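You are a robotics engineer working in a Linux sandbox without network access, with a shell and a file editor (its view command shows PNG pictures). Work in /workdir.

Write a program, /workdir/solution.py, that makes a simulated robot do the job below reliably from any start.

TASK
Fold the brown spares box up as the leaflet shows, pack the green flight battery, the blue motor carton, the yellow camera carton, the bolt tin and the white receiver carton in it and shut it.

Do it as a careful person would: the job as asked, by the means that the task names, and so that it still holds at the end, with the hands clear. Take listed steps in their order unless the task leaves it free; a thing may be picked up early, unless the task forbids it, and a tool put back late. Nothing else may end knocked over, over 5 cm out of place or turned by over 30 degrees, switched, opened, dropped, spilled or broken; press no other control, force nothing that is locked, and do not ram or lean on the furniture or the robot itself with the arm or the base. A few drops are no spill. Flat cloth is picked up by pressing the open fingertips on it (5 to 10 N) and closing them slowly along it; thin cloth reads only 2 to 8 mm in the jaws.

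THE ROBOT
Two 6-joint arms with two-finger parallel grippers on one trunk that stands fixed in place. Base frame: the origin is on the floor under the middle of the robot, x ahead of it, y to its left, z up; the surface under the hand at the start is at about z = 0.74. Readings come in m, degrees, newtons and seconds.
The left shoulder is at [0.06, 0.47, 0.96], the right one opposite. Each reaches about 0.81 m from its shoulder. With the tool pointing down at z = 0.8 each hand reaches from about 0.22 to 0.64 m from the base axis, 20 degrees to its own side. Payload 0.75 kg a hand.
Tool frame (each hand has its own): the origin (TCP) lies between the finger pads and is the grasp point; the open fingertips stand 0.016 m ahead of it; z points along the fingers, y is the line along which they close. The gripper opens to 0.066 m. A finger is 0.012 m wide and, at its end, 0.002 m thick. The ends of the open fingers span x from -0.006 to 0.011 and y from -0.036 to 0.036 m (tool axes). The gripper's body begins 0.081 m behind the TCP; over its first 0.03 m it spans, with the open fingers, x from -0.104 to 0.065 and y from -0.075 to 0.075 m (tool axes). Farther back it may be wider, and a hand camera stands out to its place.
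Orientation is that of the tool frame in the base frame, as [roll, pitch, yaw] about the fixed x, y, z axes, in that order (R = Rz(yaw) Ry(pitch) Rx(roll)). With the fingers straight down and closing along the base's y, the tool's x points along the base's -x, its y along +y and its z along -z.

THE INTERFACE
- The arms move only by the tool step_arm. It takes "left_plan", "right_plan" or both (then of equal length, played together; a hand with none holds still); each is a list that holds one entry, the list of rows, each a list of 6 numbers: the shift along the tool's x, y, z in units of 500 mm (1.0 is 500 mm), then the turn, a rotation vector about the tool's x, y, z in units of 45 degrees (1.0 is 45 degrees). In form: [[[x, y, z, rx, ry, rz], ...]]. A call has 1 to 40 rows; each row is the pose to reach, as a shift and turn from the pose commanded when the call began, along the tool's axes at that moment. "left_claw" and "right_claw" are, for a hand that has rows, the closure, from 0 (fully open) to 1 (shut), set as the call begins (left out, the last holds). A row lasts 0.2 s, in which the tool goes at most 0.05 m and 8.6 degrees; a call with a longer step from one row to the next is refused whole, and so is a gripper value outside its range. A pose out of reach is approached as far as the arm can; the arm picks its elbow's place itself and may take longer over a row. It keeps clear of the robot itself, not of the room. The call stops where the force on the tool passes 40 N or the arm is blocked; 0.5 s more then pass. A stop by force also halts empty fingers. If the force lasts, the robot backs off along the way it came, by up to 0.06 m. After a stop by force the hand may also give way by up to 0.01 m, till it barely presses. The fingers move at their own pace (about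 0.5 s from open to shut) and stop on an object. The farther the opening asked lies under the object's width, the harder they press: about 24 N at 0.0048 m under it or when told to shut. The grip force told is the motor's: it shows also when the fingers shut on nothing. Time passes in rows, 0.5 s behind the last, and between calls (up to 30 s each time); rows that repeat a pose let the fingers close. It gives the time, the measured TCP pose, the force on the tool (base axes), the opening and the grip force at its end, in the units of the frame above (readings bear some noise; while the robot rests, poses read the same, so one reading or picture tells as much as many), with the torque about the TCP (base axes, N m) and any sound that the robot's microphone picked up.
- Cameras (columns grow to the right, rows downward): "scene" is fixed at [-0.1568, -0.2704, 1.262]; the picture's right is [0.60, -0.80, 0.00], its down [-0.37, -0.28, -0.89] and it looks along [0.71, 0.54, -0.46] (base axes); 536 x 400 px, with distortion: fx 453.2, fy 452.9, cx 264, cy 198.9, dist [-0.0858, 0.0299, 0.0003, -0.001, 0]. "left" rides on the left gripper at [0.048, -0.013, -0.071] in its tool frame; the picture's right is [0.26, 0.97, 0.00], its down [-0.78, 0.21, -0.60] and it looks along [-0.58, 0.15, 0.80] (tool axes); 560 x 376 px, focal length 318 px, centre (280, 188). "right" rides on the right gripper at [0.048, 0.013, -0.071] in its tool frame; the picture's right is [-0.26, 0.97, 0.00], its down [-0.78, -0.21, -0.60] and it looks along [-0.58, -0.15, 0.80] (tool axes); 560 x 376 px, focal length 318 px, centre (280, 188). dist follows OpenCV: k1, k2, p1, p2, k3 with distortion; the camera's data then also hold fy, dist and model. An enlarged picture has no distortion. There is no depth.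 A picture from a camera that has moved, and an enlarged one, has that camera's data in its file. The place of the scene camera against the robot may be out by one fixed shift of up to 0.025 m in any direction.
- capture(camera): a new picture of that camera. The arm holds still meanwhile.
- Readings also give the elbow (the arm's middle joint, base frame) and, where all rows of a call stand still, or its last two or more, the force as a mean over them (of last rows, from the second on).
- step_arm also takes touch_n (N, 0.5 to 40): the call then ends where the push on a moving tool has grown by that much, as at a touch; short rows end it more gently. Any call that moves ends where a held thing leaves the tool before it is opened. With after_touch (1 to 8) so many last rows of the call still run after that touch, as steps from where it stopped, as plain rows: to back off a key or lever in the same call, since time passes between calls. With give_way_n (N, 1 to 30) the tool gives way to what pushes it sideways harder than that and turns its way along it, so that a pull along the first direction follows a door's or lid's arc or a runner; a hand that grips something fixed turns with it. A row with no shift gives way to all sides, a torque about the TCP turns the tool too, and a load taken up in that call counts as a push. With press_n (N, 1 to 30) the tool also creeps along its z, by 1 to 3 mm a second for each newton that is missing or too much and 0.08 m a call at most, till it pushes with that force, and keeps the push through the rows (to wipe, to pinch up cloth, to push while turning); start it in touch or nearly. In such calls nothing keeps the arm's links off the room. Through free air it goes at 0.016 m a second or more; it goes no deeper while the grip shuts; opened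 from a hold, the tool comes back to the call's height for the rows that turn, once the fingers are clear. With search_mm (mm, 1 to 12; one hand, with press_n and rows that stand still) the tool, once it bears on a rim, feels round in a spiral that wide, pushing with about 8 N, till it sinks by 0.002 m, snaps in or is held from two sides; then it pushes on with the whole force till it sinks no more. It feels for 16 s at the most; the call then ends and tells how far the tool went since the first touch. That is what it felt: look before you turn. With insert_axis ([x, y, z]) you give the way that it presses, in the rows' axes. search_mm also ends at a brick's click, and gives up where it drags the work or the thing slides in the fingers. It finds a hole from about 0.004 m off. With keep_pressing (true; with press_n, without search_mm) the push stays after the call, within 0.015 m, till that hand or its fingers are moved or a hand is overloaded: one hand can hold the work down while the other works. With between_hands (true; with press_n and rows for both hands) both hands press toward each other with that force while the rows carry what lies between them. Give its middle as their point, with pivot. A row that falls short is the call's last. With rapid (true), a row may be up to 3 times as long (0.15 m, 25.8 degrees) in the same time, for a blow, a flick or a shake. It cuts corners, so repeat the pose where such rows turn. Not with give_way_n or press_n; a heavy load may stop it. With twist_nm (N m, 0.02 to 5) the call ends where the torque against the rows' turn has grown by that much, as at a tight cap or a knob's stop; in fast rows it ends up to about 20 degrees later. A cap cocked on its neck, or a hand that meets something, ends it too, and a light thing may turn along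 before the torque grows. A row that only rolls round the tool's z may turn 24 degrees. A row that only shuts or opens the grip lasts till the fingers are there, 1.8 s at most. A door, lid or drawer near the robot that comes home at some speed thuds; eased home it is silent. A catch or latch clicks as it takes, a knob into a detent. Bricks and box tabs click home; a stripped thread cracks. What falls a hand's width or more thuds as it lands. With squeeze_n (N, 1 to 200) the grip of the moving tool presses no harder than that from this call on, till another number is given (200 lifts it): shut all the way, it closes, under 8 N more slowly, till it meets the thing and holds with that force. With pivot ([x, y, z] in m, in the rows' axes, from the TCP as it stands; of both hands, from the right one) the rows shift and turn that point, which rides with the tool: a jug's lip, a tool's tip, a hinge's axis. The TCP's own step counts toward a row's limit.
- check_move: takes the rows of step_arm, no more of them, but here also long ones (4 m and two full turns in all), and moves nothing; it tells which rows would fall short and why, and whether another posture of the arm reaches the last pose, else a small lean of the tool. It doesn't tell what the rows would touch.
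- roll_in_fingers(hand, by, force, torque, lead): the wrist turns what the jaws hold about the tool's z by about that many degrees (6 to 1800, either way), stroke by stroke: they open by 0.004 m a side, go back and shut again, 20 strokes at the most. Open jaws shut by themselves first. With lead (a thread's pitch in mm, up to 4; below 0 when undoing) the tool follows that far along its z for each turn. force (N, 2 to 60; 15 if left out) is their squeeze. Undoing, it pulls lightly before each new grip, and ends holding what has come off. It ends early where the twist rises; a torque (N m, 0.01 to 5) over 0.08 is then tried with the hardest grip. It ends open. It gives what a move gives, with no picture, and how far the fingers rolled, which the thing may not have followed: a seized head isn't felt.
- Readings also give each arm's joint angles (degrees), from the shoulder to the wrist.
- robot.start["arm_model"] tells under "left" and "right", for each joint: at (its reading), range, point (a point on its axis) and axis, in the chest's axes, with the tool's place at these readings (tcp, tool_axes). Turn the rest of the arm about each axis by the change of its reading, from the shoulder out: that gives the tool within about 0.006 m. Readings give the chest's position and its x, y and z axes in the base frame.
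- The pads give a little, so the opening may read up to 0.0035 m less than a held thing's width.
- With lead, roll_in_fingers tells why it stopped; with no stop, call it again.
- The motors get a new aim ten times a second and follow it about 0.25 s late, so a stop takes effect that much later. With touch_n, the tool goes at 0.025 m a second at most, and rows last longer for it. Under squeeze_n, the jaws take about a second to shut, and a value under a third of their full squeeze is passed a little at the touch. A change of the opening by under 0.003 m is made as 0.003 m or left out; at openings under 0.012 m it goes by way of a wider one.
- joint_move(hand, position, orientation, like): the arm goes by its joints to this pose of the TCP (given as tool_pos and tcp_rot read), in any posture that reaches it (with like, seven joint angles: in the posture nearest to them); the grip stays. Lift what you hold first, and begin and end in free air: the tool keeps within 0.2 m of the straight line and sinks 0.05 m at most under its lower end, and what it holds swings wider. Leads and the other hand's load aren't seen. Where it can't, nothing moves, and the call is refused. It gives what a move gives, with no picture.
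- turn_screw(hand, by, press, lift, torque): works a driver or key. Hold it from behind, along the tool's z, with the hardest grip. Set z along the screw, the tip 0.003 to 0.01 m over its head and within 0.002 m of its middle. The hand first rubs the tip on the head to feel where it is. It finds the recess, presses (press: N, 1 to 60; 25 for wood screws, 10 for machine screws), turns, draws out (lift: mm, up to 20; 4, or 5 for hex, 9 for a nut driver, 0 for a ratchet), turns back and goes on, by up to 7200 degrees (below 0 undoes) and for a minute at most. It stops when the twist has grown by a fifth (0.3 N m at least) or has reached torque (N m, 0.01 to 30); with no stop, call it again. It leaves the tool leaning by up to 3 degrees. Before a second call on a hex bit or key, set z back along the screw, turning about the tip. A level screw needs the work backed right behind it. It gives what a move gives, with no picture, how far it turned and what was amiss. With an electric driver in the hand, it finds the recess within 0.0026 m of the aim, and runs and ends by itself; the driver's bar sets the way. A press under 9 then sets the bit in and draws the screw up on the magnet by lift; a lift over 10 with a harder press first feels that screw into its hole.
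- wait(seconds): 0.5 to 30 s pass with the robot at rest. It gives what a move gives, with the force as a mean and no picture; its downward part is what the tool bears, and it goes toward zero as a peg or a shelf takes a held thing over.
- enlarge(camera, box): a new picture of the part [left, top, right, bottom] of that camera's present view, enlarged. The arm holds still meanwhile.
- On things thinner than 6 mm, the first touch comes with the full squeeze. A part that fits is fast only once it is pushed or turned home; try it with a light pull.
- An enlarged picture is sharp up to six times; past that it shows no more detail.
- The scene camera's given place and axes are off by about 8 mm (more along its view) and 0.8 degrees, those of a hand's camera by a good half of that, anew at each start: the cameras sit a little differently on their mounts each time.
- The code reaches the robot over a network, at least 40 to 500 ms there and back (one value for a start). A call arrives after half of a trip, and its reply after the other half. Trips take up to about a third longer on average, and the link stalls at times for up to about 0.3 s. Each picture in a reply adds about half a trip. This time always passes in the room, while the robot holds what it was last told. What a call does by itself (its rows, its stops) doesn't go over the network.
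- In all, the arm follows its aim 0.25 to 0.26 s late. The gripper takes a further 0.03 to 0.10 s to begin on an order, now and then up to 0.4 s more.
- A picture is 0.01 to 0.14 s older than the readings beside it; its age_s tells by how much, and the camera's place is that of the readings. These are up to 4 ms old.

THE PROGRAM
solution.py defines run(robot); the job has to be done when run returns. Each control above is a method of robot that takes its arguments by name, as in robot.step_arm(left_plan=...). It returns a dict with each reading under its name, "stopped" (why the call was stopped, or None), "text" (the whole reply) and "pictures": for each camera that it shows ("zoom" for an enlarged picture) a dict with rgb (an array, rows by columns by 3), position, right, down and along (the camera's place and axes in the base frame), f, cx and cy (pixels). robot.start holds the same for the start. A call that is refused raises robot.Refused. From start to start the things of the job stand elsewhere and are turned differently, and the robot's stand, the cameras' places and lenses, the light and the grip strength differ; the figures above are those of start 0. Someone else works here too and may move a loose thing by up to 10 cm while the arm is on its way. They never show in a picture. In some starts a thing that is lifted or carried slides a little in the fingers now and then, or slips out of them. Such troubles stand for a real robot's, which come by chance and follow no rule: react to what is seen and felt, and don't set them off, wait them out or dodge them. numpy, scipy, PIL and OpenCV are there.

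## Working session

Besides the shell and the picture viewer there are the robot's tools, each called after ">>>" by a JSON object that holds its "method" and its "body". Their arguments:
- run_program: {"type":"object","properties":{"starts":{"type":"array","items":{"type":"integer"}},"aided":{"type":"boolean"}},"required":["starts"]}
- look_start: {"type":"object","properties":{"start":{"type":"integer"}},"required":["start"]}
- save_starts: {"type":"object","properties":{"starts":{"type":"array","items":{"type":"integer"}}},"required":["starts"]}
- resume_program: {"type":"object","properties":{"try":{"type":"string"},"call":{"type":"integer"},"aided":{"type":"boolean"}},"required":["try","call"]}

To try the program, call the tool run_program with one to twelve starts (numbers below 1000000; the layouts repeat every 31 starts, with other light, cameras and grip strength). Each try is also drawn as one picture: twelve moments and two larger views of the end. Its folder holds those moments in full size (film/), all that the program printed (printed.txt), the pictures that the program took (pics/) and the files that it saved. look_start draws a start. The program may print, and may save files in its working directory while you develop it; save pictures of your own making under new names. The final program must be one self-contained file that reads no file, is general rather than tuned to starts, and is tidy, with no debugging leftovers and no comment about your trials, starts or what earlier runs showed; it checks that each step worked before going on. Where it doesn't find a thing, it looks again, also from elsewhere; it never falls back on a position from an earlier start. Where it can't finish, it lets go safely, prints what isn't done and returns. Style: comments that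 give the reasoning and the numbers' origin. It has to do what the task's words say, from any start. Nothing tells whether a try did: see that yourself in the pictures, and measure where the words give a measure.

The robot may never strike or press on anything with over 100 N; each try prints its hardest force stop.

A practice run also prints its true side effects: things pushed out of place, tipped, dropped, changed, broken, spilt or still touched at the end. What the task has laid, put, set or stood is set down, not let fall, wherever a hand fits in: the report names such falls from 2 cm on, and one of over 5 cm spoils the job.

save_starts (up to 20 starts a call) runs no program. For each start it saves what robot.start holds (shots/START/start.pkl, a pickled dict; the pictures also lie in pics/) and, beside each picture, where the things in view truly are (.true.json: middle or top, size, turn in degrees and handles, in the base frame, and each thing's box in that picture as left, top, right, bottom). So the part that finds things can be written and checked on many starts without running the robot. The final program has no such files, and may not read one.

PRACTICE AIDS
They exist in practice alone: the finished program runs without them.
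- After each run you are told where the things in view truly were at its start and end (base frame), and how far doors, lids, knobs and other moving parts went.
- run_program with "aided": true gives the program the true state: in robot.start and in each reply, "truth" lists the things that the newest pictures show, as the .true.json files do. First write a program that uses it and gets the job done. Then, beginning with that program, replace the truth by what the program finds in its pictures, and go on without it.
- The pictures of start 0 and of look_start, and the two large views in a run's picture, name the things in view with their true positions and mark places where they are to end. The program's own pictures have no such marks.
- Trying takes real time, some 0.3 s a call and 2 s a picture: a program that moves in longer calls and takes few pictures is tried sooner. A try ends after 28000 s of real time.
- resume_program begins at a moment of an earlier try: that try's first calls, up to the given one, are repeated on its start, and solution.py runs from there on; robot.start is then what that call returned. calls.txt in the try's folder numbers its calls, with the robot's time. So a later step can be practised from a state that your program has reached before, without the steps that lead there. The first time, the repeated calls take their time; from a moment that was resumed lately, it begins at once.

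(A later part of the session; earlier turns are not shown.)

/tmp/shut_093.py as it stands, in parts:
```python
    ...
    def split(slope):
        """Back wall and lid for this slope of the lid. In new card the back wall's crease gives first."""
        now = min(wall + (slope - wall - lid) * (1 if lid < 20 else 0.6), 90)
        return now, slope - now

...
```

>>> {"method": "run_program", "body": {"starts": [131,125,126,129,132,133,134,135,138,139,140,141], "aided": false}}

```text
start 131: the program ran to its end; ended at 1957 s after 897 calls; force stops 0; side effects: none; picture: runs/102_start131/film.png
truly, at the start (base frame, m): brown spares box middle [0.414, 0.15, 0.741], turned -22.0 degrees; green flight battery middle [0.473, -0.217, 0.76], turned -81.0 degrees; brown spares box inside top [0.415, 0.152, 0.743], turned -22.0 degrees; blue motor carton middle [0.343, -0.219, 0.759], turned -80.0 degrees; yellow camera carton middle [0.413, -0.262, 0.759], turned -89.0 degrees; bolt tin middle [0.539, -0.257, 0.756], turned -84.0 degrees; white receiver carton middle [0.577, -0.189, 0.756], turned -90.0 degrees; brown spares box front wall middle [0.37, 0.042, 0.741], turned to -0.0 degrees (shut 90.0, open 0.0); brown spares box wall top middle [0.359, 0.015, 0.741], turned to -0.0 degrees (shut 90.0, open 0.0); brown spares box inner wall middle [0.348, -0.011, 0.741], turned to -0.0 degrees (shut 90.0, open 0.0); brown spares box left front ear middle [0.257, 0.088, 0.741], turned to -0.0 degrees (shut 90.0, open 0.0); brown spares box right front ear middle [0.483, -0.005, 0.741], turned to -0.0 degrees (shut 90.0, open 0.0); brown spares box left side middle [0.301, 0.196, 0.741], turned to 0.0 degrees (shut 90.0, open 0.0);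 brown spares box right side middle [0.527, 0.104, 0.741], turned to 0.0 degrees (shut 90.0, open 0.0); picking board middle [0.46, -0.231, 0.743], turned -84.0 degrees; brown spares box back wall middle [0.459, 0.259, 0.741], turned to -0.0 degrees (shut 90.0, open 0.0)
truly, at the end (base frame, m): brown spares box wall top middle [0.427, 0.44, 0.793], turned to 83.0 degrees (shut 90.0, open 0.0); brown spares box lid middle [0.421, 0.344, 0.793], turned to 92.2 degrees (shut 90.0, open 0.0); brown spares box inner wall middle [0.426, 0.436, 0.768], turned to 96.1 degrees (shut 90.0, open 0.0); brown spares box front wall middle [0.427, 0.443, 0.767], turned to 89.5 degrees (shut 90.0, open 0.0); purple antenna middle [0.539, -0.41, 0.773], turned -90.0 degrees; purple antenna middle [0.539, -0.47, 0.773], turned -90.0 degrees; video goggles middle [0.415, -0.44, 0.766], turned -90.0 degrees; brown spares box left side middle [0.518, 0.346, 0.767], turned to 89.2 degrees (shut 90.0, open 0.0); brown spares box right lid wing middle [0.328, 0.354, 0.773], turned to 87.8 degrees (shut 90.0, open 0.0); brown spares box right side middle [0.324, 0.358, 0.767], turned to 89.2 degrees (shut 90.0, open 0.0); antenna holder middle [0.539, -0.44, 0.749], turned -90.0 degrees; brown spares box back wall middle [0.415, 0.259, 0.767], turned to 87.5 degrees (shut 90.0, open 0.0); folded orange t-shirt middle [0.443, 0.632, 0.771], turned -89.0 degrees; folded orange t-shirt middle [0.452, 0.637, 0.75], turned -91.0 degrees; picking board middle [0.46, -0.231, 0.743], turned -84.0 degrees
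truly, parts that move: brown spares box front wall turns from 90 (shut) to 0 (open) degrees: -0 at the start, -0.2 to 91.8 on the way, 89.5 at the end; brown spares box wall top turns from 90 (shut) to 0 (open) degrees: -0 at the start, -0.1 to 109.2 on the way, 83 at the end; brown spares box inner wall turns from 90 (shut) to 0 (open) degrees: -0 at the start, -0 to 109.2 on the way, 96.1 at the end; brown spares box left front ear turns from 90 (shut) to 0 (open) degrees: -0 at the start, -21.6 to 131.5 on the way, 89.6 at the end; brown spares box right front ear turns from 90 (shut) to 0 (open) degrees: -0 at the start, -21.1 to 131.8 on the way, 89.6 at the end; brown spares box left side turns from 90 (shut) to 0 (open) degrees: 0 at the start, -0.1 to 147.1 on the way, 89.2 at the end; brown spares box right side turns from 90 (shut) to 0 (open) degrees: 0 at the start, -0.1 to 146.7 on the way, 89.2 at the end; brown spares box back wall turns from 90 (shut) to 0 (open) degrees: -0 at the start, -0.4 to 90.5 on the way, 87.5 at the end
The box is folded, packed and shut.

start 125: the program ran to its end; ended at 1824 s after 893 calls; force stops 0; side effects: none; picture: runs/102_start125/film.png
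truly, at the start (base frame, m): brown spares box middle [0.386, 0.277, 0.741], turned 167.0 degrees; green flight battery middle [0.452, -0.177, 0.76], turned -77.0 degrees; brown spares box inside top [0.385, 0.275, 0.743], turned 167.0 degrees; blue motor carton middle [0.322, -0.189, 0.759], turned -76.0 degrees; yellow camera carton middle [0.396, -0.227, 0.759], turned -85.0 degrees; bolt tin middle [0.521, -0.212, 0.756], turned -80.0 degrees; white receiver carton middle [0.553, -0.141, 0.756], turned -86.0 degrees; brown spares box lid middle [0.332, 0.054, 0.741], turned to -0.0 degrees (shut 90.0, open 0.0); brown spares box back wall middle [0.359, 0.163, 0.741], turned to -0.0 degrees (shut 90.0, open 0.0); brown spares box right lid wing middle [0.223, 0.077, 0.741], turned to 0.0 degrees (shut 90.0, open 0.0); brown spares box right back ear middle [0.24, 0.192, 0.741], turned to 0.0 degrees (shut 90.0, open 0.0); brown spares box left lid wing middle [0.441, 0.024, 0.741], turned to 0.0 degrees (shut 90.0, open 0.0); brown spares box left back ear middle [0.477, 0.135, 0.741], turned to 0.0 degrees (shut 90.0, open 0.0); brown spares box lid flap middle [0.307, -0.051, 0.741], turned to 0.0 degrees (shut 90.0, open 0.0); picking board middle [0.441, -0.192, 0.743], turned -80.0 degrees; brown spares box right side middle [0.267, 0.305, 0.741], turned to -0.0 degrees (shut 90.0, open 0.0)
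truly, at the end (base frame, m): brown spares box wall top middle [0.42, 0.486, 0.793], turned to 81.6 degrees (shut 90.0, open 0.0); brown spares box lid middle [0.415, 0.39, 0.792], turned to 92.4 degrees (shut 90.0, open 0.0); brown spares box lid flap middle [0.42, 0.478, 0.771], turned to 87.3 degrees (shut 90.0, open 0.0); purple antenna middle [0.539, -0.42, 0.773], turned -90.0 degrees; brown spares box inner wall middle [0.42, 0.482, 0.768], turned to 97.5 degrees (shut 90.0, open 0.0); brown spares box front wall middle [0.42, 0.489, 0.767], turned to 89.5 degrees (shut 90.0, open 0.0); brown spares box left side middle [0.512, 0.392, 0.767], turned to 89.3 degrees (shut 90.0, open 0.0); purple antenna middle [0.539, -0.36, 0.773], turned -90.0 degrees; video goggles middle [0.415, -0.39, 0.766], turned -90.0 degrees; brown spares box right lid wing middle [0.322, 0.399, 0.773], turned to 87.9 degrees (shut 90.0, open 0.0); brown spares box right side middle [0.318, 0.403, 0.767], turned to 89.3 degrees (shut 90.0, open 0.0); brown spares box back wall middle [0.409, 0.305, 0.767], turned to 87.5 degrees (shut 90.0, open 0.0); antenna holder middle [0.539, -0.39, 0.749], turned -90.0 degrees; black tray middle [0.439, -0.618, 0.757], turned -90.0 degrees; folded orange t-shirt middle [0.443, 0.682, 0.771], turned -89.0 degrees
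truly, parts that move: brown spares box lid turns from 90 (shut) to 0 (open) degrees: -0 at the start, -2 to 92.4 on the way, 92.4 at the end; brown spares box back wall turns from 90 (shut) to 0 (open) degrees: -0 at the start, -0.2 to 90.5 on the way, 87.5 at the end; brown spares box right lid wing turns from 90 (shut) to 0 (open) degrees: 0 at the start, -0.1 to 166.6 on the way, 87.9 at the end; brown spares box right back ear turns from 90 (shut) to 0 (open) degrees: 0 at the start, -25.9 to 163.9 on the way, 89.7 at the end; brown spares box left lid wing turns from 90 (shut) to 0 (open) degrees: 0 at the start, -0.1 to 168.4 on the way, 88.9 at the end; brown spares box left back ear turns from 90 (shut) to 0 (open) degrees: 0 at the start, -19.5 to 167.5 on the way, 89.7 at the end; brown spares box lid flap turns from 90 (shut) to 0 (open) degrees: 0 at the start, -0.1 to 125.8 on the way, 87.3 at the end; brown spares box right side turns from 90 (shut) to 0 (open) degrees: -0 at the start, -0.1 to 148.3 on the way, 89.3 at the end
pack the green flight battery: stopped in row 4 (right hand): the held thing left the tool; the commanded pose is now the measured one
The box is folded, packed and shut.

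start 126: the program ran to its end; ended at 1750 s after 894 calls; force stops 0; side effects: none; picture: runs/102_start126/film.png
truly, at the start (base frame, m): brown spares box middle [0.437, 0.284, 0.741], turned -179.0 degrees; green flight battery middle [0.486, -0.196, 0.76], turned -83.0 degrees; brown spares box inside top [0.437, 0.282, 0.743], turned -179.0 degrees; blue motor carton middle [0.356, -0.193, 0.759], turned -82.0 degrees; yellow camera carton middle [0.425, -0.239, 0.759], turned -91.0 degrees; bolt tin middle [0.551, -0.239, 0.756], turned -86.0 degrees; white receiver carton middle [0.591, -0.172, 0.756], turned -92.0 degrees; brown spares box right back ear middle [0.316, 0.166, 0.741], turned to 0.0 degrees (shut 90.0, open 0.0); picking board middle [0.473, -0.21, 0.743], turned -86.0 degrees; brown spares box right lid wing middle [0.328, 0.05, 0.741], turned to 0.0 degrees (shut 90.0, open 0.0); brown spares box back wall middle [0.438, 0.167, 0.741], turned to -0.0 degrees (shut 90.0, open 0.0); brown spares box lid middle [0.44, 0.055, 0.741], turned to 0.0 degrees (shut 90.0, open 0.0); brown spares box lid flap middle [0.441, -0.053, 0.741], turned to 0.0 degrees (shut 90.0, open 0.0); video goggles middle [0.414, -0.39, 0.766], turned -90.0 degrees; brown spares box right side middle [0.315, 0.282, 0.741], turned to 0.0 degrees (shut 90.0, open 0.0); purple antenna middle [0.539, -0.36, 0.773], turned -90.0 degrees
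truly, at the end (base frame, m): brown spares box lid middle [0.415, 0.4, 0.792], turned to 92.8 degrees (shut 90.0, open 0.0); brown spares box wall top middle [0.42, 0.496, 0.793], turned to 83.1 degrees (shut 90.0, open 0.0); brown spares box inner wall middle [0.42, 0.492, 0.768], turned to 96.1 degrees (shut 90.0, open 0.0); purple antenna middle [0.539, -0.42, 0.773], turned -90.0 degrees; brown spares box front wall middle [0.42, 0.499, 0.767], turned to 89.5 degrees (shut 90.0, open 0.0); brown spares box left side middle [0.512, 0.402, 0.767], turned to 89.3 degrees (shut 90.0, open 0.0); purple antenna middle [0.539, -0.36, 0.773], turned -90.0 degrees; brown spares box right lid wing middle [0.323, 0.408, 0.772], turned to 87.9 degrees (shut 90.0, open 0.0); video goggles middle [0.414, -0.39, 0.766], turned -90.0 degrees; brown spares box back wall middle [0.411, 0.315, 0.767], turned to 87.6 degrees (shut 90.0, open 0.0); brown spares box right side middle [0.319, 0.413, 0.767], turned to 89.3 degrees (shut 90.0, open 0.0); antenna holder middle [0.539, -0.39, 0.749], turned -90.0 degrees; black tray middle [0.439, -0.618, 0.757], turned -90.0 degrees; folded orange t-shirt middle [0.444, 0.682, 0.771], turned -89.0 degrees
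truly, parts that move: brown spares box right back ear turns from 90 (shut) to 0 (open) degrees: 0 at the start, -23.5 to 163 on the way, 89.6 at the end; brown spares box right lid wing turns from 90 (shut) to 0 (open) degrees: 0 at the start, -0.1 to 165.3 on the way, 87.9 at the end; brown spares box back wall turns from 90 (shut) to 0 (open) degrees: -0 at the start, -0.3 to 90.5 on the way, 87.6 at the end; brown spares box lid turns from 90 (shut) to 0 (open) degrees: 0 at the start, -1.1 to 92.8 on the way, 92.8 at the end; brown spares box lid flap turns from 90 (shut) to 0 (open) degrees: 0 at the start, -0.1 to 126.2 on the way, 87 at the end; brown spares box right side turns from 90 (shut) to 0 (open) degrees: 0 at the start, -0.1 to 147.4 on the way, 89.3 at the end; brown spares box left lid wing turns from 90 (shut) to 0 (open) degrees: 0 at the start, -0.1 to 168.4 on the way, 88.2 at the end; brown spares box wall top turns from 90 (shut) to 0 (open) degrees: -0 at the start, -0 to 108.5 on the way, 83.1 at the end
pack the blue motor carton: it is no longer where it was
The box is folded, packed and shut.

start 129: the program ran to its end; ended at 1814 s after 891 calls; force stops 0; side effects: none; picture: runs/102_start129/film.png
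truly, at the start (base frame, m): brown spares box middle [0.486, 0.33, 0.741], turned 165.0 degrees; green flight battery middle [0.526, -0.149, 0.76], turned -86.0 degrees; brown spares box inside top [0.486, 0.329, 0.743], turned 165.0 degrees; blue motor carton middle [0.396, -0.139, 0.759], turned -85.0 degrees; yellow camera carton middle [0.463, -0.188, 0.759], turned -94.0 degrees; bolt tin middle [0.589, -0.194, 0.756], turned -89.0 degrees; white receiver carton middle [0.632, -0.13, 0.756], turned -95.0 degrees; brown spares box lid middle [0.425, 0.109, 0.741], turned to 0.0 degrees (shut 90.0, open 0.0); brown spares box right lid wing middle [0.316, 0.136, 0.741], turned to 0.0 degrees (shut 90.0, open 0.0); brown spares box back wall middle [0.455, 0.217, 0.741], turned to -0.0 degrees (shut 90.0, open 0.0); brown spares box right back ear middle [0.337, 0.25, 0.741], turned to 0.0 degrees (shut 90.0, open 0.0); brown spares box lid flap middle [0.397, 0.006, 0.741], turned to 0.0 degrees (shut 90.0, open 0.0); brown spares box left lid wing middle [0.532, 0.076, 0.741], turned to 0.0 degrees (shut 90.0, open 0.0); brown spares box left back ear middle [0.573, 0.186, 0.741], turned to 0.0 degrees (shut 90.0, open 0.0); brown spares box right side middle [0.368, 0.363, 0.741], turned to 0.0 degrees (shut 90.0, open 0.0); picking board middle [0.512, -0.161, 0.743], turned -89.0 degrees
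truly, at the end (base frame, m): brown spares box lid middle [0.427, 0.399, 0.793], turned to 92.4 degrees (shut 90.0, open 0.0); brown spares box wall top middle [0.434, 0.495, 0.793], turned to 82.6 degrees (shut 90.0, open 0.0); brown spares box inner wall middle [0.434, 0.491, 0.768], turned to 96.5 degrees (shut 90.0, open 0.0); brown spares box front wall middle [0.435, 0.498, 0.767], turned to 89.5 degrees (shut 90.0, open 0.0); video goggles middle [0.464, -0.39, 0.766], turned -90.0 degrees; brown spares box left side middle [0.524, 0.399, 0.767], turned to 89.2 degrees (shut 90.0, open 0.0); brown spares box right lid wing middle [0.335, 0.41, 0.773], turned to 87.9 degrees (shut 90.0, open 0.0); brown spares box right side middle [0.331, 0.414, 0.767], turned to 89.2 degrees (shut 90.0, open 0.0); purple antenna middle [0.589, -0.42, 0.773], turned -90.0 degrees; brown spares box back wall middle [0.42, 0.314, 0.767], turned to 87.5 degrees (shut 90.0, open 0.0); purple antenna middle [0.589, -0.36, 0.773], turned -90.0 degrees; antenna holder middle [0.589, -0.39, 0.749], turned -90.0 degrees; black tray middle [0.489, -0.618, 0.757], turned -90.0 degrees; folded orange t-shirt middle [0.494, 0.682, 0.771], turned -89.0 degrees
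truly, parts that move: brown spares box lid turns from 90 (shut) to 0 (open) degrees: 0 at the start, -3.2 to 92.4 on the way, 92.4 at the end; brown spares box right lid wing turns from 90 (shut) to 0 (open) degrees: 0 at the start, -4.2 to 166.2 on the way, 87.9 at the end; brown spares box back wall turns from 90 (shut) to 0 (open) degrees: -0 at the start, -0.6 to 90.5 on the way, 87.5 at the end; brown spares box right back ear turns from 90 (shut) to 0 (open) degrees: 0 at the start, -20.3 to 164.5 on the way, 89.6 at the end; brown spares box lid flap turns from 90 (shut) to 0 (open) degrees: 0 at the start, -0.1 to 118.8 on the way, 87.3 at the end; brown spares box left lid wing turns from 90 (shut) to 0 (open) degrees: 0 at the start, -0.1 to 166.5 on the way, 87.9 at the end; brown spares box left back ear turns from 90 (shut) to 0 (open) degrees: 0 at the start, -18.8 to 161.4 on the way, 89.6 at the end; brown spares box right side turns from 90 (shut) to 0 (open) degrees: 0 at the start, -0.1 to 146.5 on the way, 89.2 at the end
The box is folded, packed and shut.

start 132: the program ran to its end; ended at 1799 s after 903 calls; force stops 0; side effects: none; picture: runs/102_start132/film.png
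truly, at the start (base frame, m): brown spares box middle [0.433, 0.313, 0.741], turned -171.0 degrees; green flight battery middle [0.473, -0.166, 0.76], turned -96.0 degrees; brown spares box inside top [0.433, 0.311, 0.743], turned -171.0 degrees; blue motor carton middle [0.346, -0.135, 0.759], turned -95.0 degrees; yellow camera carton middle [0.403, -0.194, 0.759], turned -104.0 degrees; bolt tin middle [0.527, -0.221, 0.756], turned -99.0 degrees; white receiver carton middle [0.58, -0.165, 0.756], turned -105.0 degrees; picking board middle [0.457, -0.176, 0.743], turned -99.0 degrees; brown spares box right lid wing middle [0.358, 0.066, 0.741], turned to 0.0 degrees (shut 90.0, open 0.0); brown spares box right back ear middle [0.33, 0.179, 0.741], turned to 0.0 degrees (shut 90.0, open 0.0); brown spares box lid flap middle [0.485, -0.02, 0.741], turned to 0.0 degrees (shut 90.0, open 0.0); video goggles middle [0.414, -0.39, 0.766], turned -90.0 degrees; brown spares box right side middle [0.312, 0.294, 0.741], turned to 0.0 degrees (shut 90.0, open 0.0); brown spares box lid middle [0.468, 0.086, 0.741], turned to 0.0 degrees (shut 90.0, open 0.0); brown spares box back wall middle [0.451, 0.197, 0.741], turned to -0.0 degrees (shut 90.0, open 0.0); purple antenna middle [0.539, -0.36, 0.773], turned -90.0 degrees
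truly, at the end (base frame, m): brown spares box lid middle [0.419, 0.405, 0.793], turned to 92.4 degrees (shut 90.0, open 0.0); brown spares box wall top middle [0.424, 0.5, 0.793], turned to 83.0 degrees (shut 90.0, open 0.0); brown spares box lid flap middle [0.423, 0.492, 0.772], turned to 87.3 degrees (shut 90.0, open 0.0); brown spares box inner wall middle [0.424, 0.496, 0.768], turned to 96.2 degrees (shut 90.0, open 0.0); purple antenna middle [0.539, -0.42, 0.773], turned -90.0 degrees; brown spares box front wall middle [0.424, 0.503, 0.767], turned to 89.5 degrees (shut 90.0, open 0.0); brown spares box left side middle [0.516, 0.407, 0.767], turned to 89.2 degrees (shut 90.0, open 0.0); purple antenna middle [0.539, -0.36, 0.773], turned -90.0 degrees; brown spares box right lid wing middle [0.326, 0.413, 0.773], turned to 87.8 degrees (shut 90.0, open 0.0); video goggles middle [0.414, -0.39, 0.766], turned -90.0 degrees; brown spares box back wall middle [0.415, 0.319, 0.767], turned to 87.5 degrees (shut 90.0, open 0.0); brown spares box right side middle [0.323, 0.417, 0.767], turned to 89.2 degrees (shut 90.0, open 0.0); antenna holder middle [0.539, -0.39, 0.749], turned -90.0 degrees; black tray middle [0.439, -0.618, 0.757], turned -90.0 degrees; folded orange t-shirt middle [0.444, 0.682, 0.771], turned -89.0 degrees
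truly, parts that move: brown spares box right lid wing turns from 90 (shut) to 0 (open) degrees: 0 at the start, -0.1 to 165.3 on the way, 87.8 at the end; brown spares box right back ear turns from 90 (shut) to 0 (open) degrees: 0 at the start, -20.4 to 163.8 on the way, 89.6 at the end; brown spares box lid flap turns from 90 (shut) to 0 (open) degrees: 0 at the start, -0.1 to 124.5 on the way, 87.3 at the end; brown spares box right side turns from 90 (shut) to 0 (open) degrees: 0 at the start, -0.1 to 146.3 on the way, 89.2 at the end; brown spares box lid turns from 90 (shut) to 0 (open) degrees: 0 at the start, -1 to 92.4 on the way, 92.4 at the end; brown spares box back wall turns from 90 (shut) to 0 (open) degrees: -0 at the start, -0.5 to 90.5 on the way, 87.5 at the end; brown spares box front wall turns from 90 (shut) to 0 (open) degrees: -0 at the start, -0.2 to 91.7 on the way, 89.5 at the end; brown spares box wall top turns from 90 (shut) to 0 (open) degrees: -0 at the start, -0 to 111.1 on the way, 83 at the end
The box is folded, packed and shut.

start 133: the program ran to its end; ended at 1849 s after 925 calls; force stops 0; side effects: none; picture: runs/102_start133/film.png
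truly, at the start (base frame, m): brown spares box middle [0.375, 0.359, 0.741], turned 179.0 degrees; green flight battery middle [0.493, -0.104, 0.76], turned -94.0 degrees; brown spares box inside top [0.375, 0.357, 0.743], turned 179.0 degrees; blue motor carton middle [0.365, -0.078, 0.759], turned -93.0 degrees; yellow camera carton middle [0.425, -0.135, 0.759], turned -102.0 degrees; bolt tin middle [0.55, -0.157, 0.756], turned -97.0 degrees; white receiver carton middle [0.601, -0.099, 0.756], turned -103.0 degrees; black tray middle [0.439, -0.568, 0.757], turned -90.0 degrees; brown spares box back wall middle [0.372, 0.241, 0.741], turned to -0.0 degrees (shut 90.0, open 0.0); brown spares box lid middle [0.37, 0.129, 0.741], turned to 0.0 degrees (shut 90.0, open 0.0); brown spares box right back ear middle [0.25, 0.244, 0.741], turned to 0.0 degrees (shut 90.0, open 0.0); brown spares box right lid wing middle [0.258, 0.128, 0.741], turned to 0.0 degrees (shut 90.0, open 0.0); brown spares box left back ear middle [0.494, 0.239, 0.741], turned to 0.0 degrees (shut 90.0, open 0.0); brown spares box right side middle [0.252, 0.361, 0.741], turned to -0.0 degrees (shut 90.0, open 0.0); brown spares box left lid wing middle [0.482, 0.124, 0.741], turned to 0.0 degrees (shut 90.0, open 0.0); brown spares box left side middle [0.497, 0.356, 0.741], turned to 0.0 degrees (shut 90.0, open 0.0)
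truly, at the end (base frame, m): brown spares box lid middle [0.413, 0.406, 0.793], turned to 91.9 degrees (shut 90.0, open 0.0); brown spares box wall top middle [0.417, 0.501, 0.793], turned to 82.5 degrees (shut 90.0, open 0.0); brown spares box inner wall middle [0.417, 0.497, 0.768], turned to 96.6 degrees (shut 90.0, open 0.0); purple antenna middle [0.539, -0.37, 0.773], turned -90.0 degrees; brown spares box left side middle [0.51, 0.409, 0.767], turned to 89.2 degrees (shut 90.0, open 0.0); brown spares box front wall middle [0.417, 0.505, 0.767], turned to 89.5 degrees (shut 90.0, open 0.0); brown spares box right lid wing middle [0.321, 0.413, 0.773], turned to 87.8 degrees (shut 90.0, open 0.0); brown spares box back wall middle [0.409, 0.32, 0.767], turned to 87.5 degrees (shut 90.0, open 0.0); video goggles middle [0.414, -0.34, 0.766], turned -90.0 degrees; purple antenna middle [0.539, -0.31, 0.773], turned -90.0 degrees; brown spares box right side middle [0.317, 0.417, 0.767], turned to 89.2 degrees (shut 90.0, open 0.0); black tray middle [0.439, -0.568, 0.757], turned -90.0 degrees; antenna holder middle [0.539, -0.34, 0.749], turned -90.0 degrees
truly, parts that move: brown spares box back wall turns from 90 (shut) to 0 (open) degrees: -0 at the start, -0.4 to 90.5 on the way, 87.5 at the end; brown spares box lid turns from 90 (shut) to 0 (open) degrees: 0 at the start, -2.6 to 91.9 on the way, 91.9 at the end; brown spares box right back ear turns from 90 (shut) to 0 (open) degrees: 0 at the start, -20.6 to 160.2 on the way, 89.6 at the end; brown spares box right lid wing turns from 90 (shut) to 0 (open) degrees: 0 at the start, -0.1 to 167.5 on the way, 87.8 at the end; brown spares box left back ear turns from 90 (shut) to 0 (open) degrees: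 0 at the start, -18.9 to 165.5 on the way, 89.6 at the end; brown spares box right side turns from 90 (shut) to 0 (open) degrees: -0 at the start, -0 to 146.4 on the way, 89.2 at the end; brown spares box left lid wing turns from 90 (shut) to 0 (open) degrees: 0 at the start, -0.1 to 168.6 on the way, 88.5 at the end; brown spares box left side turns from 90 (shut) to 0 (open) degrees: 0 at the start, 0 to 145.9 on the way, 89.2 at the end
pack the bolt tin: it is no longer where it was
The box is folded, packed and shut.

start 134: the program ran to its end; ended at 1817 s after 904 calls; force stops 0; side effects: none; picture: runs/102_start134/film.png
truly, at the start (base frame, m): brown spares box middle [0.48, 0.262, 0.741], turned 171.0 degrees; green flight battery middle [0.472, -0.163, 0.76], turned -76.0 degrees; brown spares box inside top [0.48, 0.261, 0.743], turned 171.0 degrees; blue motor carton middle [0.343, -0.176, 0.759], turned -75.0 degrees; yellow camera carton middle [0.417, -0.213, 0.759], turned -84.0 degrees; bolt tin middle [0.542, -0.198, 0.756], turned -79.0 degrees; white receiver carton middle [0.573, -0.127, 0.756], turned -85.0 degrees; brown spares box right back ear middle [0.342, 0.166, 0.741], turned to 0.0 degrees (shut 90.0, open 0.0); brown spares box right side middle [0.359, 0.281, 0.741], turned to 0.0 degrees (shut 90.0, open 0.0); brown spares box back wall middle [0.462, 0.146, 0.741], turned to -0.0 degrees (shut 90.0, open 0.0); picking board middle [0.461, -0.178, 0.743], turned -79.0 degrees; brown spares box right lid wing middle [0.333, 0.05, 0.741], turned to 0.0 degrees (shut 90.0, open 0.0); brown spares box lid middle [0.445, 0.036, 0.741], turned to 0.0 degrees (shut 90.0, open 0.0); brown spares box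 lid flap middle [0.428, -0.07, 0.741], turned to 0.0 degrees (shut 90.0, open 0.0); video goggles middle [0.415, -0.39, 0.766], turned -90.0 degrees; purple antenna middle [0.539, -0.36, 0.773], turned -90.0 degrees
truly, at the end (base frame, m): brown spares box wall top middle [0.434, 0.485, 0.793], turned to 82.4 degrees (shut 90.0, open 0.0); brown spares box lid middle [0.429, 0.39, 0.793], turned to 92.3 degrees (shut 90.0, open 0.0); brown spares box inner wall middle [0.433, 0.481, 0.768], turned to 96.8 degrees (shut 90.0, open 0.0); brown spares box front wall middle [0.434, 0.488, 0.767], turned to 89.5 degrees (shut 90.0, open 0.0); brown spares box left lid wing middle [0.521, 0.389, 0.773], turned to 89.0 degrees (shut 90.0, open 0.0); purple antenna middle [0.539, -0.42, 0.773], turned -90.0 degrees; brown spares box left side middle [0.526, 0.392, 0.767], turned to 89.2 degrees (shut 90.0, open 0.0); purple antenna middle [0.539, -0.36, 0.773], turned -90.0 degrees; brown spares box right lid wing middle [0.337, 0.397, 0.773], turned to 88.4 degrees (shut 90.0, open 0.0); video goggles middle [0.415, -0.39, 0.766], turned -90.0 degrees; brown spares box right side middle [0.333, 0.401, 0.767], turned to 89.2 degrees (shut 90.0, open 0.0); brown spares box back wall middle [0.425, 0.304, 0.767], turned to 87.6 degrees (shut 90.0, open 0.0); antenna holder middle [0.539, -0.39, 0.749], turned -90.0 degrees; black tray middle [0.439, -0.618, 0.757], turned -90.0 degrees; folded orange t-shirt middle [0.443, 0.682, 0.771], turned -89.0 degrees
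truly, parts that move: brown spares box right back ear turns from 90 (shut) to 0 (open) degrees: 0 at the start, -21.2 to 162.2 on the way, 89.7 at the end; brown spares box right side turns from 90 (shut) to 0 (open) degrees: 0 at the start, 0 to 146.6 on the way, 89.2 at the end; brown spares box back wall turns from 90 (shut) to 0 (open) degrees: -0 at the start, -0.6 to 90.5 on the way, 87.6 at the end; brown spares box right lid wing turns from 90 (shut) to 0 (open) degrees: 0 at the start, -0.1 to 168.6 on the way, 88.4 at the end; brown spares box lid turns from 90 (shut) to 0 (open) degrees: 0 at the start, -2.9 to 92.3 on the way, 92.3 at the end; brown spares box lid flap turns from 90 (shut) to 0 (open) degrees: 0 at the start, -0.1 to 123.1 on the way, 87.4 at the end; brown spares box left lid wing turns from 90 (shut) to 0 (open) degrees: 0 at the start, -0.1 to 166.4 on the way, 89 at the end; brown spares box inner wall turns from 90 (shut) to 0 (open) degrees: -0 at the start, -0 to 106.5 on the way, 96.8 at the end
pack the bolt tin: it is no longer where it was
The box is folded, packed and shut.

start 135: the program ran to its end; ended at 1874 s after 884 calls; force stops 0; side effects: none; picture: runs/102_start135/film.png
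truly, at the start (base frame, m): brown spares box middle [0.441, 0.308, 0.741], turned 162.0 degrees; green flight battery middle [0.465, -0.131, 0.76], turned -78.0 degrees; brown spares box inside top [0.441, 0.307, 0.743], turned 162.0 degrees; blue motor carton middle [0.335, -0.141, 0.759], turned -77.0 degrees; yellow camera carton middle [0.408, -0.179, 0.759], turned -86.0 degrees; bolt tin middle [0.534, -0.167, 0.756], turned -81.0 degrees; white receiver carton middle [0.567, -0.097, 0.756], turned -87.0 degrees; purple antenna middle [0.539, -0.31, 0.773], turned -90.0 degrees; video goggles middle [0.414, -0.34, 0.766], turned -90.0 degrees; picking board middle [0.453, -0.146, 0.743], turned -81.0 degrees; brown spares box back wall middle [0.406, 0.197, 0.741], turned to -0.0 degrees (shut 90.0, open 0.0); purple antenna middle [0.539, -0.37, 0.773], turned -90.0 degrees; brown spares box lid middle [0.372, 0.09, 0.741], turned to 0.0 degrees (shut 90.0, open 0.0); brown spares box right back ear middle [0.29, 0.234, 0.741], turned to 0.0 degrees (shut 90.0, open 0.0); antenna holder middle [0.539, -0.34, 0.749], turned -90.0 degrees; brown spares box right lid wing middle [0.264, 0.121, 0.741], turned to 0.0 degrees (shut 90.0, open 0.0)
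truly, at the end (base frame, m): brown spares box wall top middle [0.426, 0.488, 0.793], turned to 83.0 degrees (shut 90.0, open 0.0); brown spares box lid middle [0.417, 0.393, 0.792], turned to 92.7 degrees (shut 90.0, open 0.0); brown spares box inner wall middle [0.425, 0.484, 0.768], turned to 96.2 degrees (shut 90.0, open 0.0); brown spares box front wall middle [0.426, 0.491, 0.767], turned to 89.5 degrees (shut 90.0, open 0.0); brown spares box left lid wing middle [0.509, 0.387, 0.772], turned to 89.3 degrees (shut 90.0, open 0.0); brown spares box left side middle [0.514, 0.391, 0.767], turned to 89.3 degrees (shut 90.0, open 0.0); purple antenna middle [0.539, -0.37, 0.773], turned -90.0 degrees; brown spares box right lid wing middle [0.325, 0.405, 0.772], turned to 88.4 degrees (shut 90.0, open 0.0); brown spares box right side middle [0.322, 0.409, 0.767], turned to 90.5 degrees (shut 90.0, open 0.0); brown spares box back wall middle [0.409, 0.307, 0.767], turned to 87.5 degrees (shut 90.0, open 0.0); video goggles middle [0.414, -0.34, 0.766], turned -90.0 degrees; purple antenna middle [0.539, -0.31, 0.773], turned -90.0 degrees; black tray middle [0.439, -0.568, 0.757], turned -90.0 degrees; antenna holder middle [0.539, -0.34, 0.749], turned -90.0 degrees
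truly, parts that move: brown spares box back wall turns from 90 (shut) to 0 (open) degrees: -0 at the start, -0.2 to 90.5 on the way, 87.5 at the end; brown spares box lid turns from 90 (shut) to 0 (open) degrees: 0 at the start, -3 to 92.7 on the way, 92.7 at the end; brown spares box right back ear turns from 90 (shut) to 0 (open) degrees: 0 at the start, -20.9 to 165.5 on the way, 89.5 at the end; brown spares box right lid wing turns from 90 (shut) to 0 (open) degrees: 0 at the start, -0.1 to 167.3 on the way, 88.4 at the end; brown spares box lid flap turns from 90 (shut) to 0 (open) degrees: 0 at the start, -0.1 to 125.9 on the way, 87 at the end; brown spares box left lid wing turns from 90 (shut) to 0 (open) degrees: 0 at the start, -0.1 to 168.5 on the way, 89.3 at the end; brown spares box front wall turns from 90 (shut) to 0 (open) degrees: -0 at the start, -0.2 to 91.9 on the way, 89.5 at the end; brown spares box wall top turns from 90 (shut) to 0 (open) degrees: -0 at the start, -0.1 to 109.2 on the way, 83 at the end
The box is folded, packed and shut.

start 138: the program ran to its end; ended at 1872 s after 914 calls; force stops 0; side effects: none; picture: runs/102_start138/film.png
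truly, at the start (base frame, m): brown spares box middle [0.411, 0.402, 0.741], turned 149.0 degrees; green flight battery middle [0.446, -0.092, 0.76], turned -93.0 degrees; brown spares box inside top [0.41, 0.4, 0.743], turned 149.0 degrees; blue motor carton middle [0.318, -0.066, 0.759], turned -92.0 degrees; yellow camera carton middle [0.378, -0.123, 0.759], turned -101.0 degrees; bolt tin middle [0.503, -0.145, 0.756], turned -96.0 degrees; white receiver carton middle [0.553, -0.086, 0.756], turned -102.0 degrees; brown spares box left back ear middle [0.456, 0.239, 0.741], turned to 0.0 degrees (shut 90.0, open 0.0); brown spares box back wall middle [0.351, 0.301, 0.741], turned to -0.0 degrees (shut 90.0, open 0.0); brown spares box left side middle [0.516, 0.339, 0.741], turned to -0.0 degrees (shut 90.0, open 0.0); brown spares box left lid wing middle [0.388, 0.145, 0.741], turned to 0.0 degrees (shut 90.0, open 0.0); brown spares box lid middle [0.293, 0.205, 0.741], turned to -0.0 degrees (shut 90.0, open 0.0); brown spares box right back ear middle [0.246, 0.364, 0.741], turned to 0.0 degrees (shut 90.0, open 0.0); brown spares box left front ear middle [0.576, 0.44, 0.741], turned to -0.0 degrees (shut 90.0, open 0.0); brown spares box right lid wing middle [0.195, 0.26, 0.741], turned to 0.0 degrees (shut 90.0, open 0.0); brown spares box right side middle [0.306, 0.464, 0.741], turned to 0.0 degrees (shut 90.0, open 0.0)
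truly, at the end (base frame, m): brown spares box lid middle [0.393, 0.429, 0.792], turned to 93.0 degrees (shut 90.0, open 0.0); brown spares box wall top middle [0.411, 0.523, 0.793], turned to 83.3 degrees (shut 90.0, open 0.0); brown spares box left side middle [0.49, 0.418, 0.767], turned to 89.3 degrees (shut 90.0, open 0.0); brown spares box inner wall middle [0.41, 0.52, 0.768], turned to 95.8 degrees (shut 90.0, open 0.0); brown spares box front wall middle [0.412, 0.527, 0.767], turned to 89.5 degrees (shut 90.0, open 0.0); brown spares box back wall middle [0.377, 0.345, 0.767], turned to 87.6 degrees (shut 90.0, open 0.0); purple antenna middle [0.539, -0.32, 0.773], turned -90.0 degrees; brown spares box right lid wing middle [0.303, 0.45, 0.772], turned to 88.4 degrees (shut 90.0, open 0.0); brown spares box right side middle [0.299, 0.454, 0.767], turned to 89.3 degrees (shut 90.0, open 0.0); black tray middle [0.439, -0.518, 0.757], turned -90.0 degrees; video goggles middle [0.414, -0.29, 0.766], turned -90.0 degrees; purple antenna middle [0.539, -0.26, 0.773], turned -90.0 degrees; antenna holder middle [0.539, -0.29, 0.749], turned -90.0 degrees
truly, parts that move: brown spares box left back ear turns from 90 (shut) to 0 (open) degrees: 0 at the start, -27.8 to 165.3 on the way, 89.6 at the end; brown spares box back wall turns from 90 (shut) to 0 (open) degrees: -0 at the start, -0.5 to 90.5 on the way, 87.6 at the end; brown spares box left side turns from 90 (shut) to 0 (open) degrees: -0 at the start, -0.1 to 149.1 on the way, 89.3 at the end; brown spares box left lid wing turns from 90 (shut) to 0 (open) degrees: 0 at the start, -0.1 to 168.5 on the way, 88.7 at the end; brown spares box lid turns from 90 (shut) to 0 (open) degrees: -0 at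 the start, -2.5 to 93 on the way, 93 at the end; brown spares box right back ear turns from 90 (shut) to 0 (open) degrees: 0 at the start, -31.7 to 162.9 on the way, 89.6 at the end; brown spares box left front ear turns from 90 (shut) to 0 (open) degrees: -0 at the start, -27.6 to 132 on the way, 89.6 at the end; brown spares box right lid wing turns from 90 (shut) to 0 (open) degrees: 0 at the start, -0.1 to 167.2 on the way, 88.4 at the end
The box is folded, packed and shut.

start 139: the program ran to its end; ended at 1805 s after 902 calls; force stops 0; side effects: none; picture: runs/102_start139/film.png
truly, at the start (base frame, m): brown spares box middle [0.498, 0.29, 0.741], turned 169.0 degrees; green flight battery middle [0.538, -0.185, 0.76], turned -93.0 degrees; brown spares box inside top [0.498, 0.288, 0.743], turned 169.0 degrees; blue motor carton middle [0.41, -0.159, 0.759], turned -92.0 degrees; yellow camera carton middle [0.47, -0.216, 0.759], turned -101.0 degrees; bolt tin middle [0.594, -0.238, 0.756], turned -96.0 degrees; white receiver carton middle [0.645, -0.179, 0.756], turned -102.0 degrees; brown spares box right lid wing middle [0.345, 0.082, 0.741], turned to 0.0 degrees (shut 90.0, open 0.0); brown spares box right back ear middle [0.357, 0.198, 0.741], turned to 0.0 degrees (shut 90.0, open 0.0); black tray middle [0.489, -0.618, 0.757], turned -90.0 degrees; brown spares box lid middle [0.455, 0.065, 0.741], turned to 0.0 degrees (shut 90.0, open 0.0); brown spares box back wall middle [0.476, 0.175, 0.741], turned to -0.0 degrees (shut 90.0, open 0.0); brown spares box lid flap middle [0.435, -0.041, 0.741], turned to 0.0 degrees (shut 90.0, open 0.0); brown spares box right side middle [0.378, 0.313, 0.741], turned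 to 0.0 degrees (shut 90.0, open 0.0); brown spares box left lid wing middle [0.564, 0.04, 0.741], turned to 0.0 degrees (shut 90.0, open 0.0); brown spares box left back ear middle [0.596, 0.152, 0.741], turned to 0.0 degrees (shut 90.0, open 0.0)
truly, at the end (base frame, m): brown spares box wall top middle [0.425, 0.491, 0.793], turned to 82.9 degrees (shut 90.0, open 0.0); brown spares box lid middle [0.419, 0.395, 0.791], turned to 93.1 degrees (shut 90.0, open 0.0); brown spares box inner wall middle [0.425, 0.487, 0.768], turned to 96.3 degrees (shut 90.0, open 0.0); brown spares box front wall middle [0.425, 0.494, 0.767], turned to 89.5 degrees (shut 90.0, open 0.0); brown spares box left side middle [0.516, 0.396, 0.767], turned to 89.4 degrees (shut 90.0, open 0.0); video goggles middle [0.464, -0.39, 0.766], turned -90.0 degrees; brown spares box right lid wing middle [0.326, 0.405, 0.771], turned to 87.9 degrees (shut 90.0, open 0.0); purple antenna middle [0.589, -0.42, 0.773], turned -90.0 degrees; brown spares box right side middle [0.323, 0.409, 0.767], turned to 89.4 degrees (shut 90.0, open 0.0); brown spares box back wall middle [0.413, 0.31, 0.767], turned to 87.6 degrees (shut 90.0, open 0.0); purple antenna middle [0.589, -0.36, 0.773], turned -90.0 degrees; antenna holder middle [0.589, -0.39, 0.749], turned -90.0 degrees; black tray middle [0.489, -0.618, 0.757], turned -90.0 degrees; folded orange t-shirt middle [0.494, 0.682, 0.771], turned -89.0 degrees
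truly, parts that move: brown spares box right lid wing turns from 90 (shut) to 0 (open) degrees: 0 at the start, -3.4 to 166.1 on the way, 87.9 at the end; brown spares box right back ear turns from 90 (shut) to 0 (open) degrees: 0 at the start, -4.7 to 163.7 on the way, 89.6 at the end; brown spares box lid turns from 90 (shut) to 0 (open) degrees: 0 at the start, -3.2 to 93.1 on the way, 93.1 at the end; brown spares box back wall turns from 90 (shut) to 0 (open) degrees: -0 at the start, -0.7 to 90.5 on the way, 87.6 at the end; brown spares box lid flap turns from 90 (shut) to 0 (open) degrees: 0 at the start, -0.1 to 121.7 on the way, 86.6 at the end; brown spares box right side turns from 90 (shut) to 0 (open) degrees: 0 at the start, -0.1 to 139.3 on the way, 89.4 at the end; brown spares box left lid wing turns from 90 (shut) to 0 (open) degrees: 0 at the start, -0.1 to 166.6 on the way, 88.4 at the end; brown spares box left back ear turns from 90 (shut) to 0 (open) degrees: 0 at the start, -20.7 to 164 on the way, 89.6 at the end
The box is folded, packed and shut.

start 140: the program ran to its end; ended at 2048 s after 908 calls; force stops 0; side effects: none; picture: runs/102_start140/film.png
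truly, at the start (base frame, m): brown spares box middle [0.523, 0.231, 0.741], turned 178.0 degrees; green flight battery middle [0.515, -0.251, 0.76], turned -92.0 degrees; brown spares box inside top [0.523, 0.23, 0.743], turned 178.0 degrees; blue motor carton middle [0.386, -0.229, 0.759], turned -91.0 degrees; yellow camera carton middle [0.448, -0.284, 0.759], turned -100.0 degrees; bolt tin middle [0.573, -0.302, 0.756], turned -95.0 degrees; white receiver carton middle [0.622, -0.242, 0.756], turned -101.0 degrees; video goggles middle [0.464, -0.44, 0.766], turned -90.0 degrees; picking board middle [0.5, -0.262, 0.743], turned -95.0 degrees; brown spares box right back ear middle [0.398, 0.118, 0.741], turned to 0.0 degrees (shut 90.0, open 0.0); purple antenna middle [0.589, -0.41, 0.773], turned -90.0 degrees; brown spares box right lid wing middle [0.405, 0.002, 0.741], turned to 0.0 degrees (shut 90.0, open 0.0); purple antenna middle [0.589, -0.47, 0.773], turned -90.0 degrees; antenna holder middle [0.589, -0.44, 0.749], turned -90.0 degrees; brown spares box right side middle [0.401, 0.235, 0.741], turned to 0.0 degrees (shut 90.0, open 0.0); brown spares box back wall middle [0.52, 0.114, 0.741], turned to -0.0 degrees (shut 90.0, open 0.0)
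truly, at the end (base frame, m): brown spares box wall top middle [0.423, 0.45, 0.793], turned to 82.9 degrees (shut 90.0, open 0.0); brown spares box lid middle [0.41, 0.355, 0.792], turned to 92.5 degrees (shut 90.0, open 0.0); brown spares box lid flap middle [0.421, 0.441, 0.771], turned to 87.2 degrees (shut 90.0, open 0.0); brown spares box inner wall middle [0.422, 0.446, 0.768], turned to 96.2 degrees (shut 90.0, open 0.0); brown spares box front wall middle [0.423, 0.453, 0.767], turned to 89.5 degrees (shut 90.0, open 0.0); video goggles middle [0.464, -0.44, 0.766], turned -90.0 degrees; brown spares box left lid wing middle [0.501, 0.345, 0.772], turned to 89.0 degrees (shut 90.0, open 0.0); brown spares box left side middle [0.506, 0.349, 0.767], turned to 89.3 degrees (shut 90.0, open 0.0); purple antenna middle [0.589, -0.41, 0.773], turned -90.0 degrees; purple antenna middle [0.589, -0.47, 0.773], turned -90.0 degrees; brown spares box right lid wing middle [0.318, 0.371, 0.772], turned to 88.8 degrees (shut 90.0, open 0.0); brown spares box right side middle [0.315, 0.375, 0.767], turned to 89.3 degrees (shut 90.0, open 0.0); brown spares box back wall middle [0.398, 0.27, 0.767], turned to 87.5 degrees (shut 90.0, open 0.0); folded orange t-shirt middle [0.494, 0.632, 0.771], turned -89.0 degrees; antenna holder middle [0.589, -0.44, 0.749], turned -90.0 degrees; picking board middle [0.5, -0.262, 0.743], turned -95.0 degrees
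truly, parts that move: brown spares box right back ear turns from 90 (shut) to 0 (open) degrees: 0 at the start, -1.4 to 162.3 on the way, 89.6 at the end; brown spares box right lid wing turns from 90 (shut) to 0 (open) degrees: 0 at the start, -3.8 to 166.9 on the way, 88.8 at the end; brown spares box right side turns from 90 (shut) to 0 (open) degrees: 0 at the start, -0.1 to 135.5 on the way, 89.3 at the end; brown spares box back wall turns from 90 (shut) to 0 (open) degrees: -0 at the start, -0.7 to 90.5 on the way, 87.5 at the end; brown spares box lid flap turns from 90 (shut) to 0 (open) degrees: 0 at the start, -0.1 to 123.2 on the way, 87.2 at the end; brown spares box inner wall turns from 90 (shut) to 0 (open) degrees: -0 at the start, -0.1 to 109.7 on the way, 96.2 at the end; brown spares box right front ear turns from 90 (shut) to 0 (open) degrees: -0 at the start, -2.1 to 131.6 on the way, 89.6 at the end; brown spares box wall top turns from 90 (shut) to 0 (open) degrees: -0 at the start, -0.1 to 112.7 on the way, 82.9 at the end
pack the blue motor carton: it is no longer where it was
The box is folded, packed and shut.

start 141: the program ran to its end; ended at 1863 s after 899 calls; force stops 0; side effects: none; picture: runs/102_start141/film.png
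truly, at the start (base frame, m): brown spares box middle [0.461, 0.203, 0.741], turned -178.0 degrees; green flight battery middle [0.488, -0.212, 0.76], turned -82.0 degrees; brown spares box inside top [0.461, 0.202, 0.743], turned -178.0 degrees; blue motor carton middle [0.357, -0.211, 0.759], turned -81.0 degrees; yellow camera carton middle [0.427, -0.255, 0.759], turned -90.0 degrees; bolt tin middle [0.554, -0.253, 0.756], turned -85.0 degrees; white receiver carton middle [0.592, -0.185, 0.756], turned -91.0 degrees; video goggles middle [0.464, -0.44, 0.766], turned -90.0 degrees; picking board middle [0.475, -0.225, 0.743], turned -85.0 degrees; purple antenna middle [0.589, -0.41, 0.773], turned -90.0 degrees; brown spares box lid flap middle [0.471, -0.133, 0.741], turned to 0.0 degrees (shut 90.0, open 0.0); purple antenna middle [0.589, -0.47, 0.773], turned -90.0 degrees; antenna holder middle [0.589, -0.44, 0.749], turned -90.0 degrees; brown spares box right back ear middle [0.342, 0.083, 0.741], turned to 0.0 degrees (shut 90.0, open 0.0); brown spares box right lid wing middle [0.356, -0.033, 0.741], turned to 0.0 degrees (shut 90.0, open 0.0); brown spares box right side middle [0.338, 0.2, 0.741], turned to 0.0 degrees (shut 90.0, open 0.0)
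truly, at the end (base frame, m): brown spares box wall top middle [0.434, 0.453, 0.793], turned to 83.0 degrees (shut 90.0, open 0.0); brown spares box lid middle [0.423, 0.358, 0.792], turned to 92.8 degrees (shut 90.0, open 0.0); brown spares box inner wall middle [0.434, 0.449, 0.768], turned to 96.2 degrees (shut 90.0, open 0.0); brown spares box front wall middle [0.435, 0.456, 0.767], turned to 89.5 degrees (shut 90.0, open 0.0); video goggles middle [0.464, -0.44, 0.766], turned -90.0 degrees; brown spares box left lid wing middle [0.515, 0.351, 0.772], turned to 89.2 degrees (shut 90.0, open 0.0); brown spares box left side middle [0.52, 0.354, 0.767], turned to 89.3 degrees (shut 90.0, open 0.0); brown spares box right lid wing middle [0.331, 0.372, 0.772], turned to 87.9 degrees (shut 90.0, open 0.0); purple antenna middle [0.589, -0.41, 0.773], turned -90.0 degrees; purple antenna middle [0.589, -0.47, 0.773], turned -90.0 degrees; brown spares box right side middle [0.328, 0.377, 0.767], turned to 89.3 degrees (shut 90.0, open 0.0); brown spares box back wall middle [0.413, 0.273, 0.767], turned to 87.6 degrees (shut 90.0, open 0.0); folded orange t-shirt middle [0.494, 0.632, 0.771], turned -89.0 degrees; antenna holder middle [0.589, -0.44, 0.749], turned -90.0 degrees; folded orange t-shirt middle [0.502, 0.637, 0.75], turned -91.0 degrees
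truly, parts that move: brown spares box lid flap turns from 90 (shut) to 0 (open) degrees: 0 at the start, -0.1 to 124.4 on the way, 87 at the end; brown spares box right back ear turns from 90 (shut) to 0 (open) degrees: 0 at the start, -20.2 to 166.2 on the way, 89.6 at the end; brown spares box right lid wing turns from 90 (shut) to 0 (open) degrees: 0 at the start, -4.4 to 165 on the way, 87.9 at the end; brown spares box right side turns from 90 (shut) to 0 (open) degrees: 0 at the start, -0.1 to 146.5 on the way, 89.3 at the end; brown spares box lid turns from 90 (shut) to 0 (open) degrees: 0 at the start, -1.1 to 92.8 on the way, 92.8 at the end; brown spares box inner wall turns from 90 (shut) to 0 (open) degrees: -0 at the start, -0 to 108.2 on the way, 96.2 at the end; brown spares box wall top turns from 90 (shut) to 0 (open) degrees: -0 at the start, -0.1 to 114.5 on the way, 83 at the end; brown spares box front wall turns from 90 (shut) to 0 (open) degrees: -0 at the start, -0.2 to 91.6 on the way, 89.5 at the end
The box is folded, packed and shut.
```

```bash
cd /workdir; cp solution.py good_102.py
cat > lastlook.py <<'E'
import sys,glob,os,cv2,numpy as np
run=sys.argv[1]; out=[]
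for d in sorted(glob.glob(f'/workdir/runs/{run}_start*')):
    pics=sorted([p for p in glob.glob(d+'/pics/*_left.png')],key=lambda p:int(os.path.basename(p).split('_')[0]))
    def score(p):
        h,s,v=cv2.split(cv2.cvtColor(cv2.imread(p),cv2.COLOR_BGR2HSV))
        return min(((h>lo)&(h<hi)&(s>k)&(v>60)).sum() for lo,hi,k in ((48,79,70),(102,124,110),(22,34,130)))
    # the last picture that shows green, blue and yellow
    p=[p for p in pics[-14:] if score(p)>250][-1]
    im=cv2.imread(p); cv2.putText(im,d[-8:]+' '+os.path.basename(p),(4,18),0,.6,(0,0,255),2); out.append(im)
while len(out)%3: out.append(out[0]*0)
cv2.imwrite('/workdir/m0.png',np.vstack([np.hstack(out[i:i+3]) for i in range(0,len(out),3)]))
E
python3 lastlook.py 102; ls runs/102_start125/film
```

```text
00_0s.png
01_54s.png
02_139s.png
03_193s.png
04_274s.png
05_442s.png
06_619s.png
07_950s.png
08_1110s.png
09_1297s.png
10_1607s.png
11_1824s.png
```

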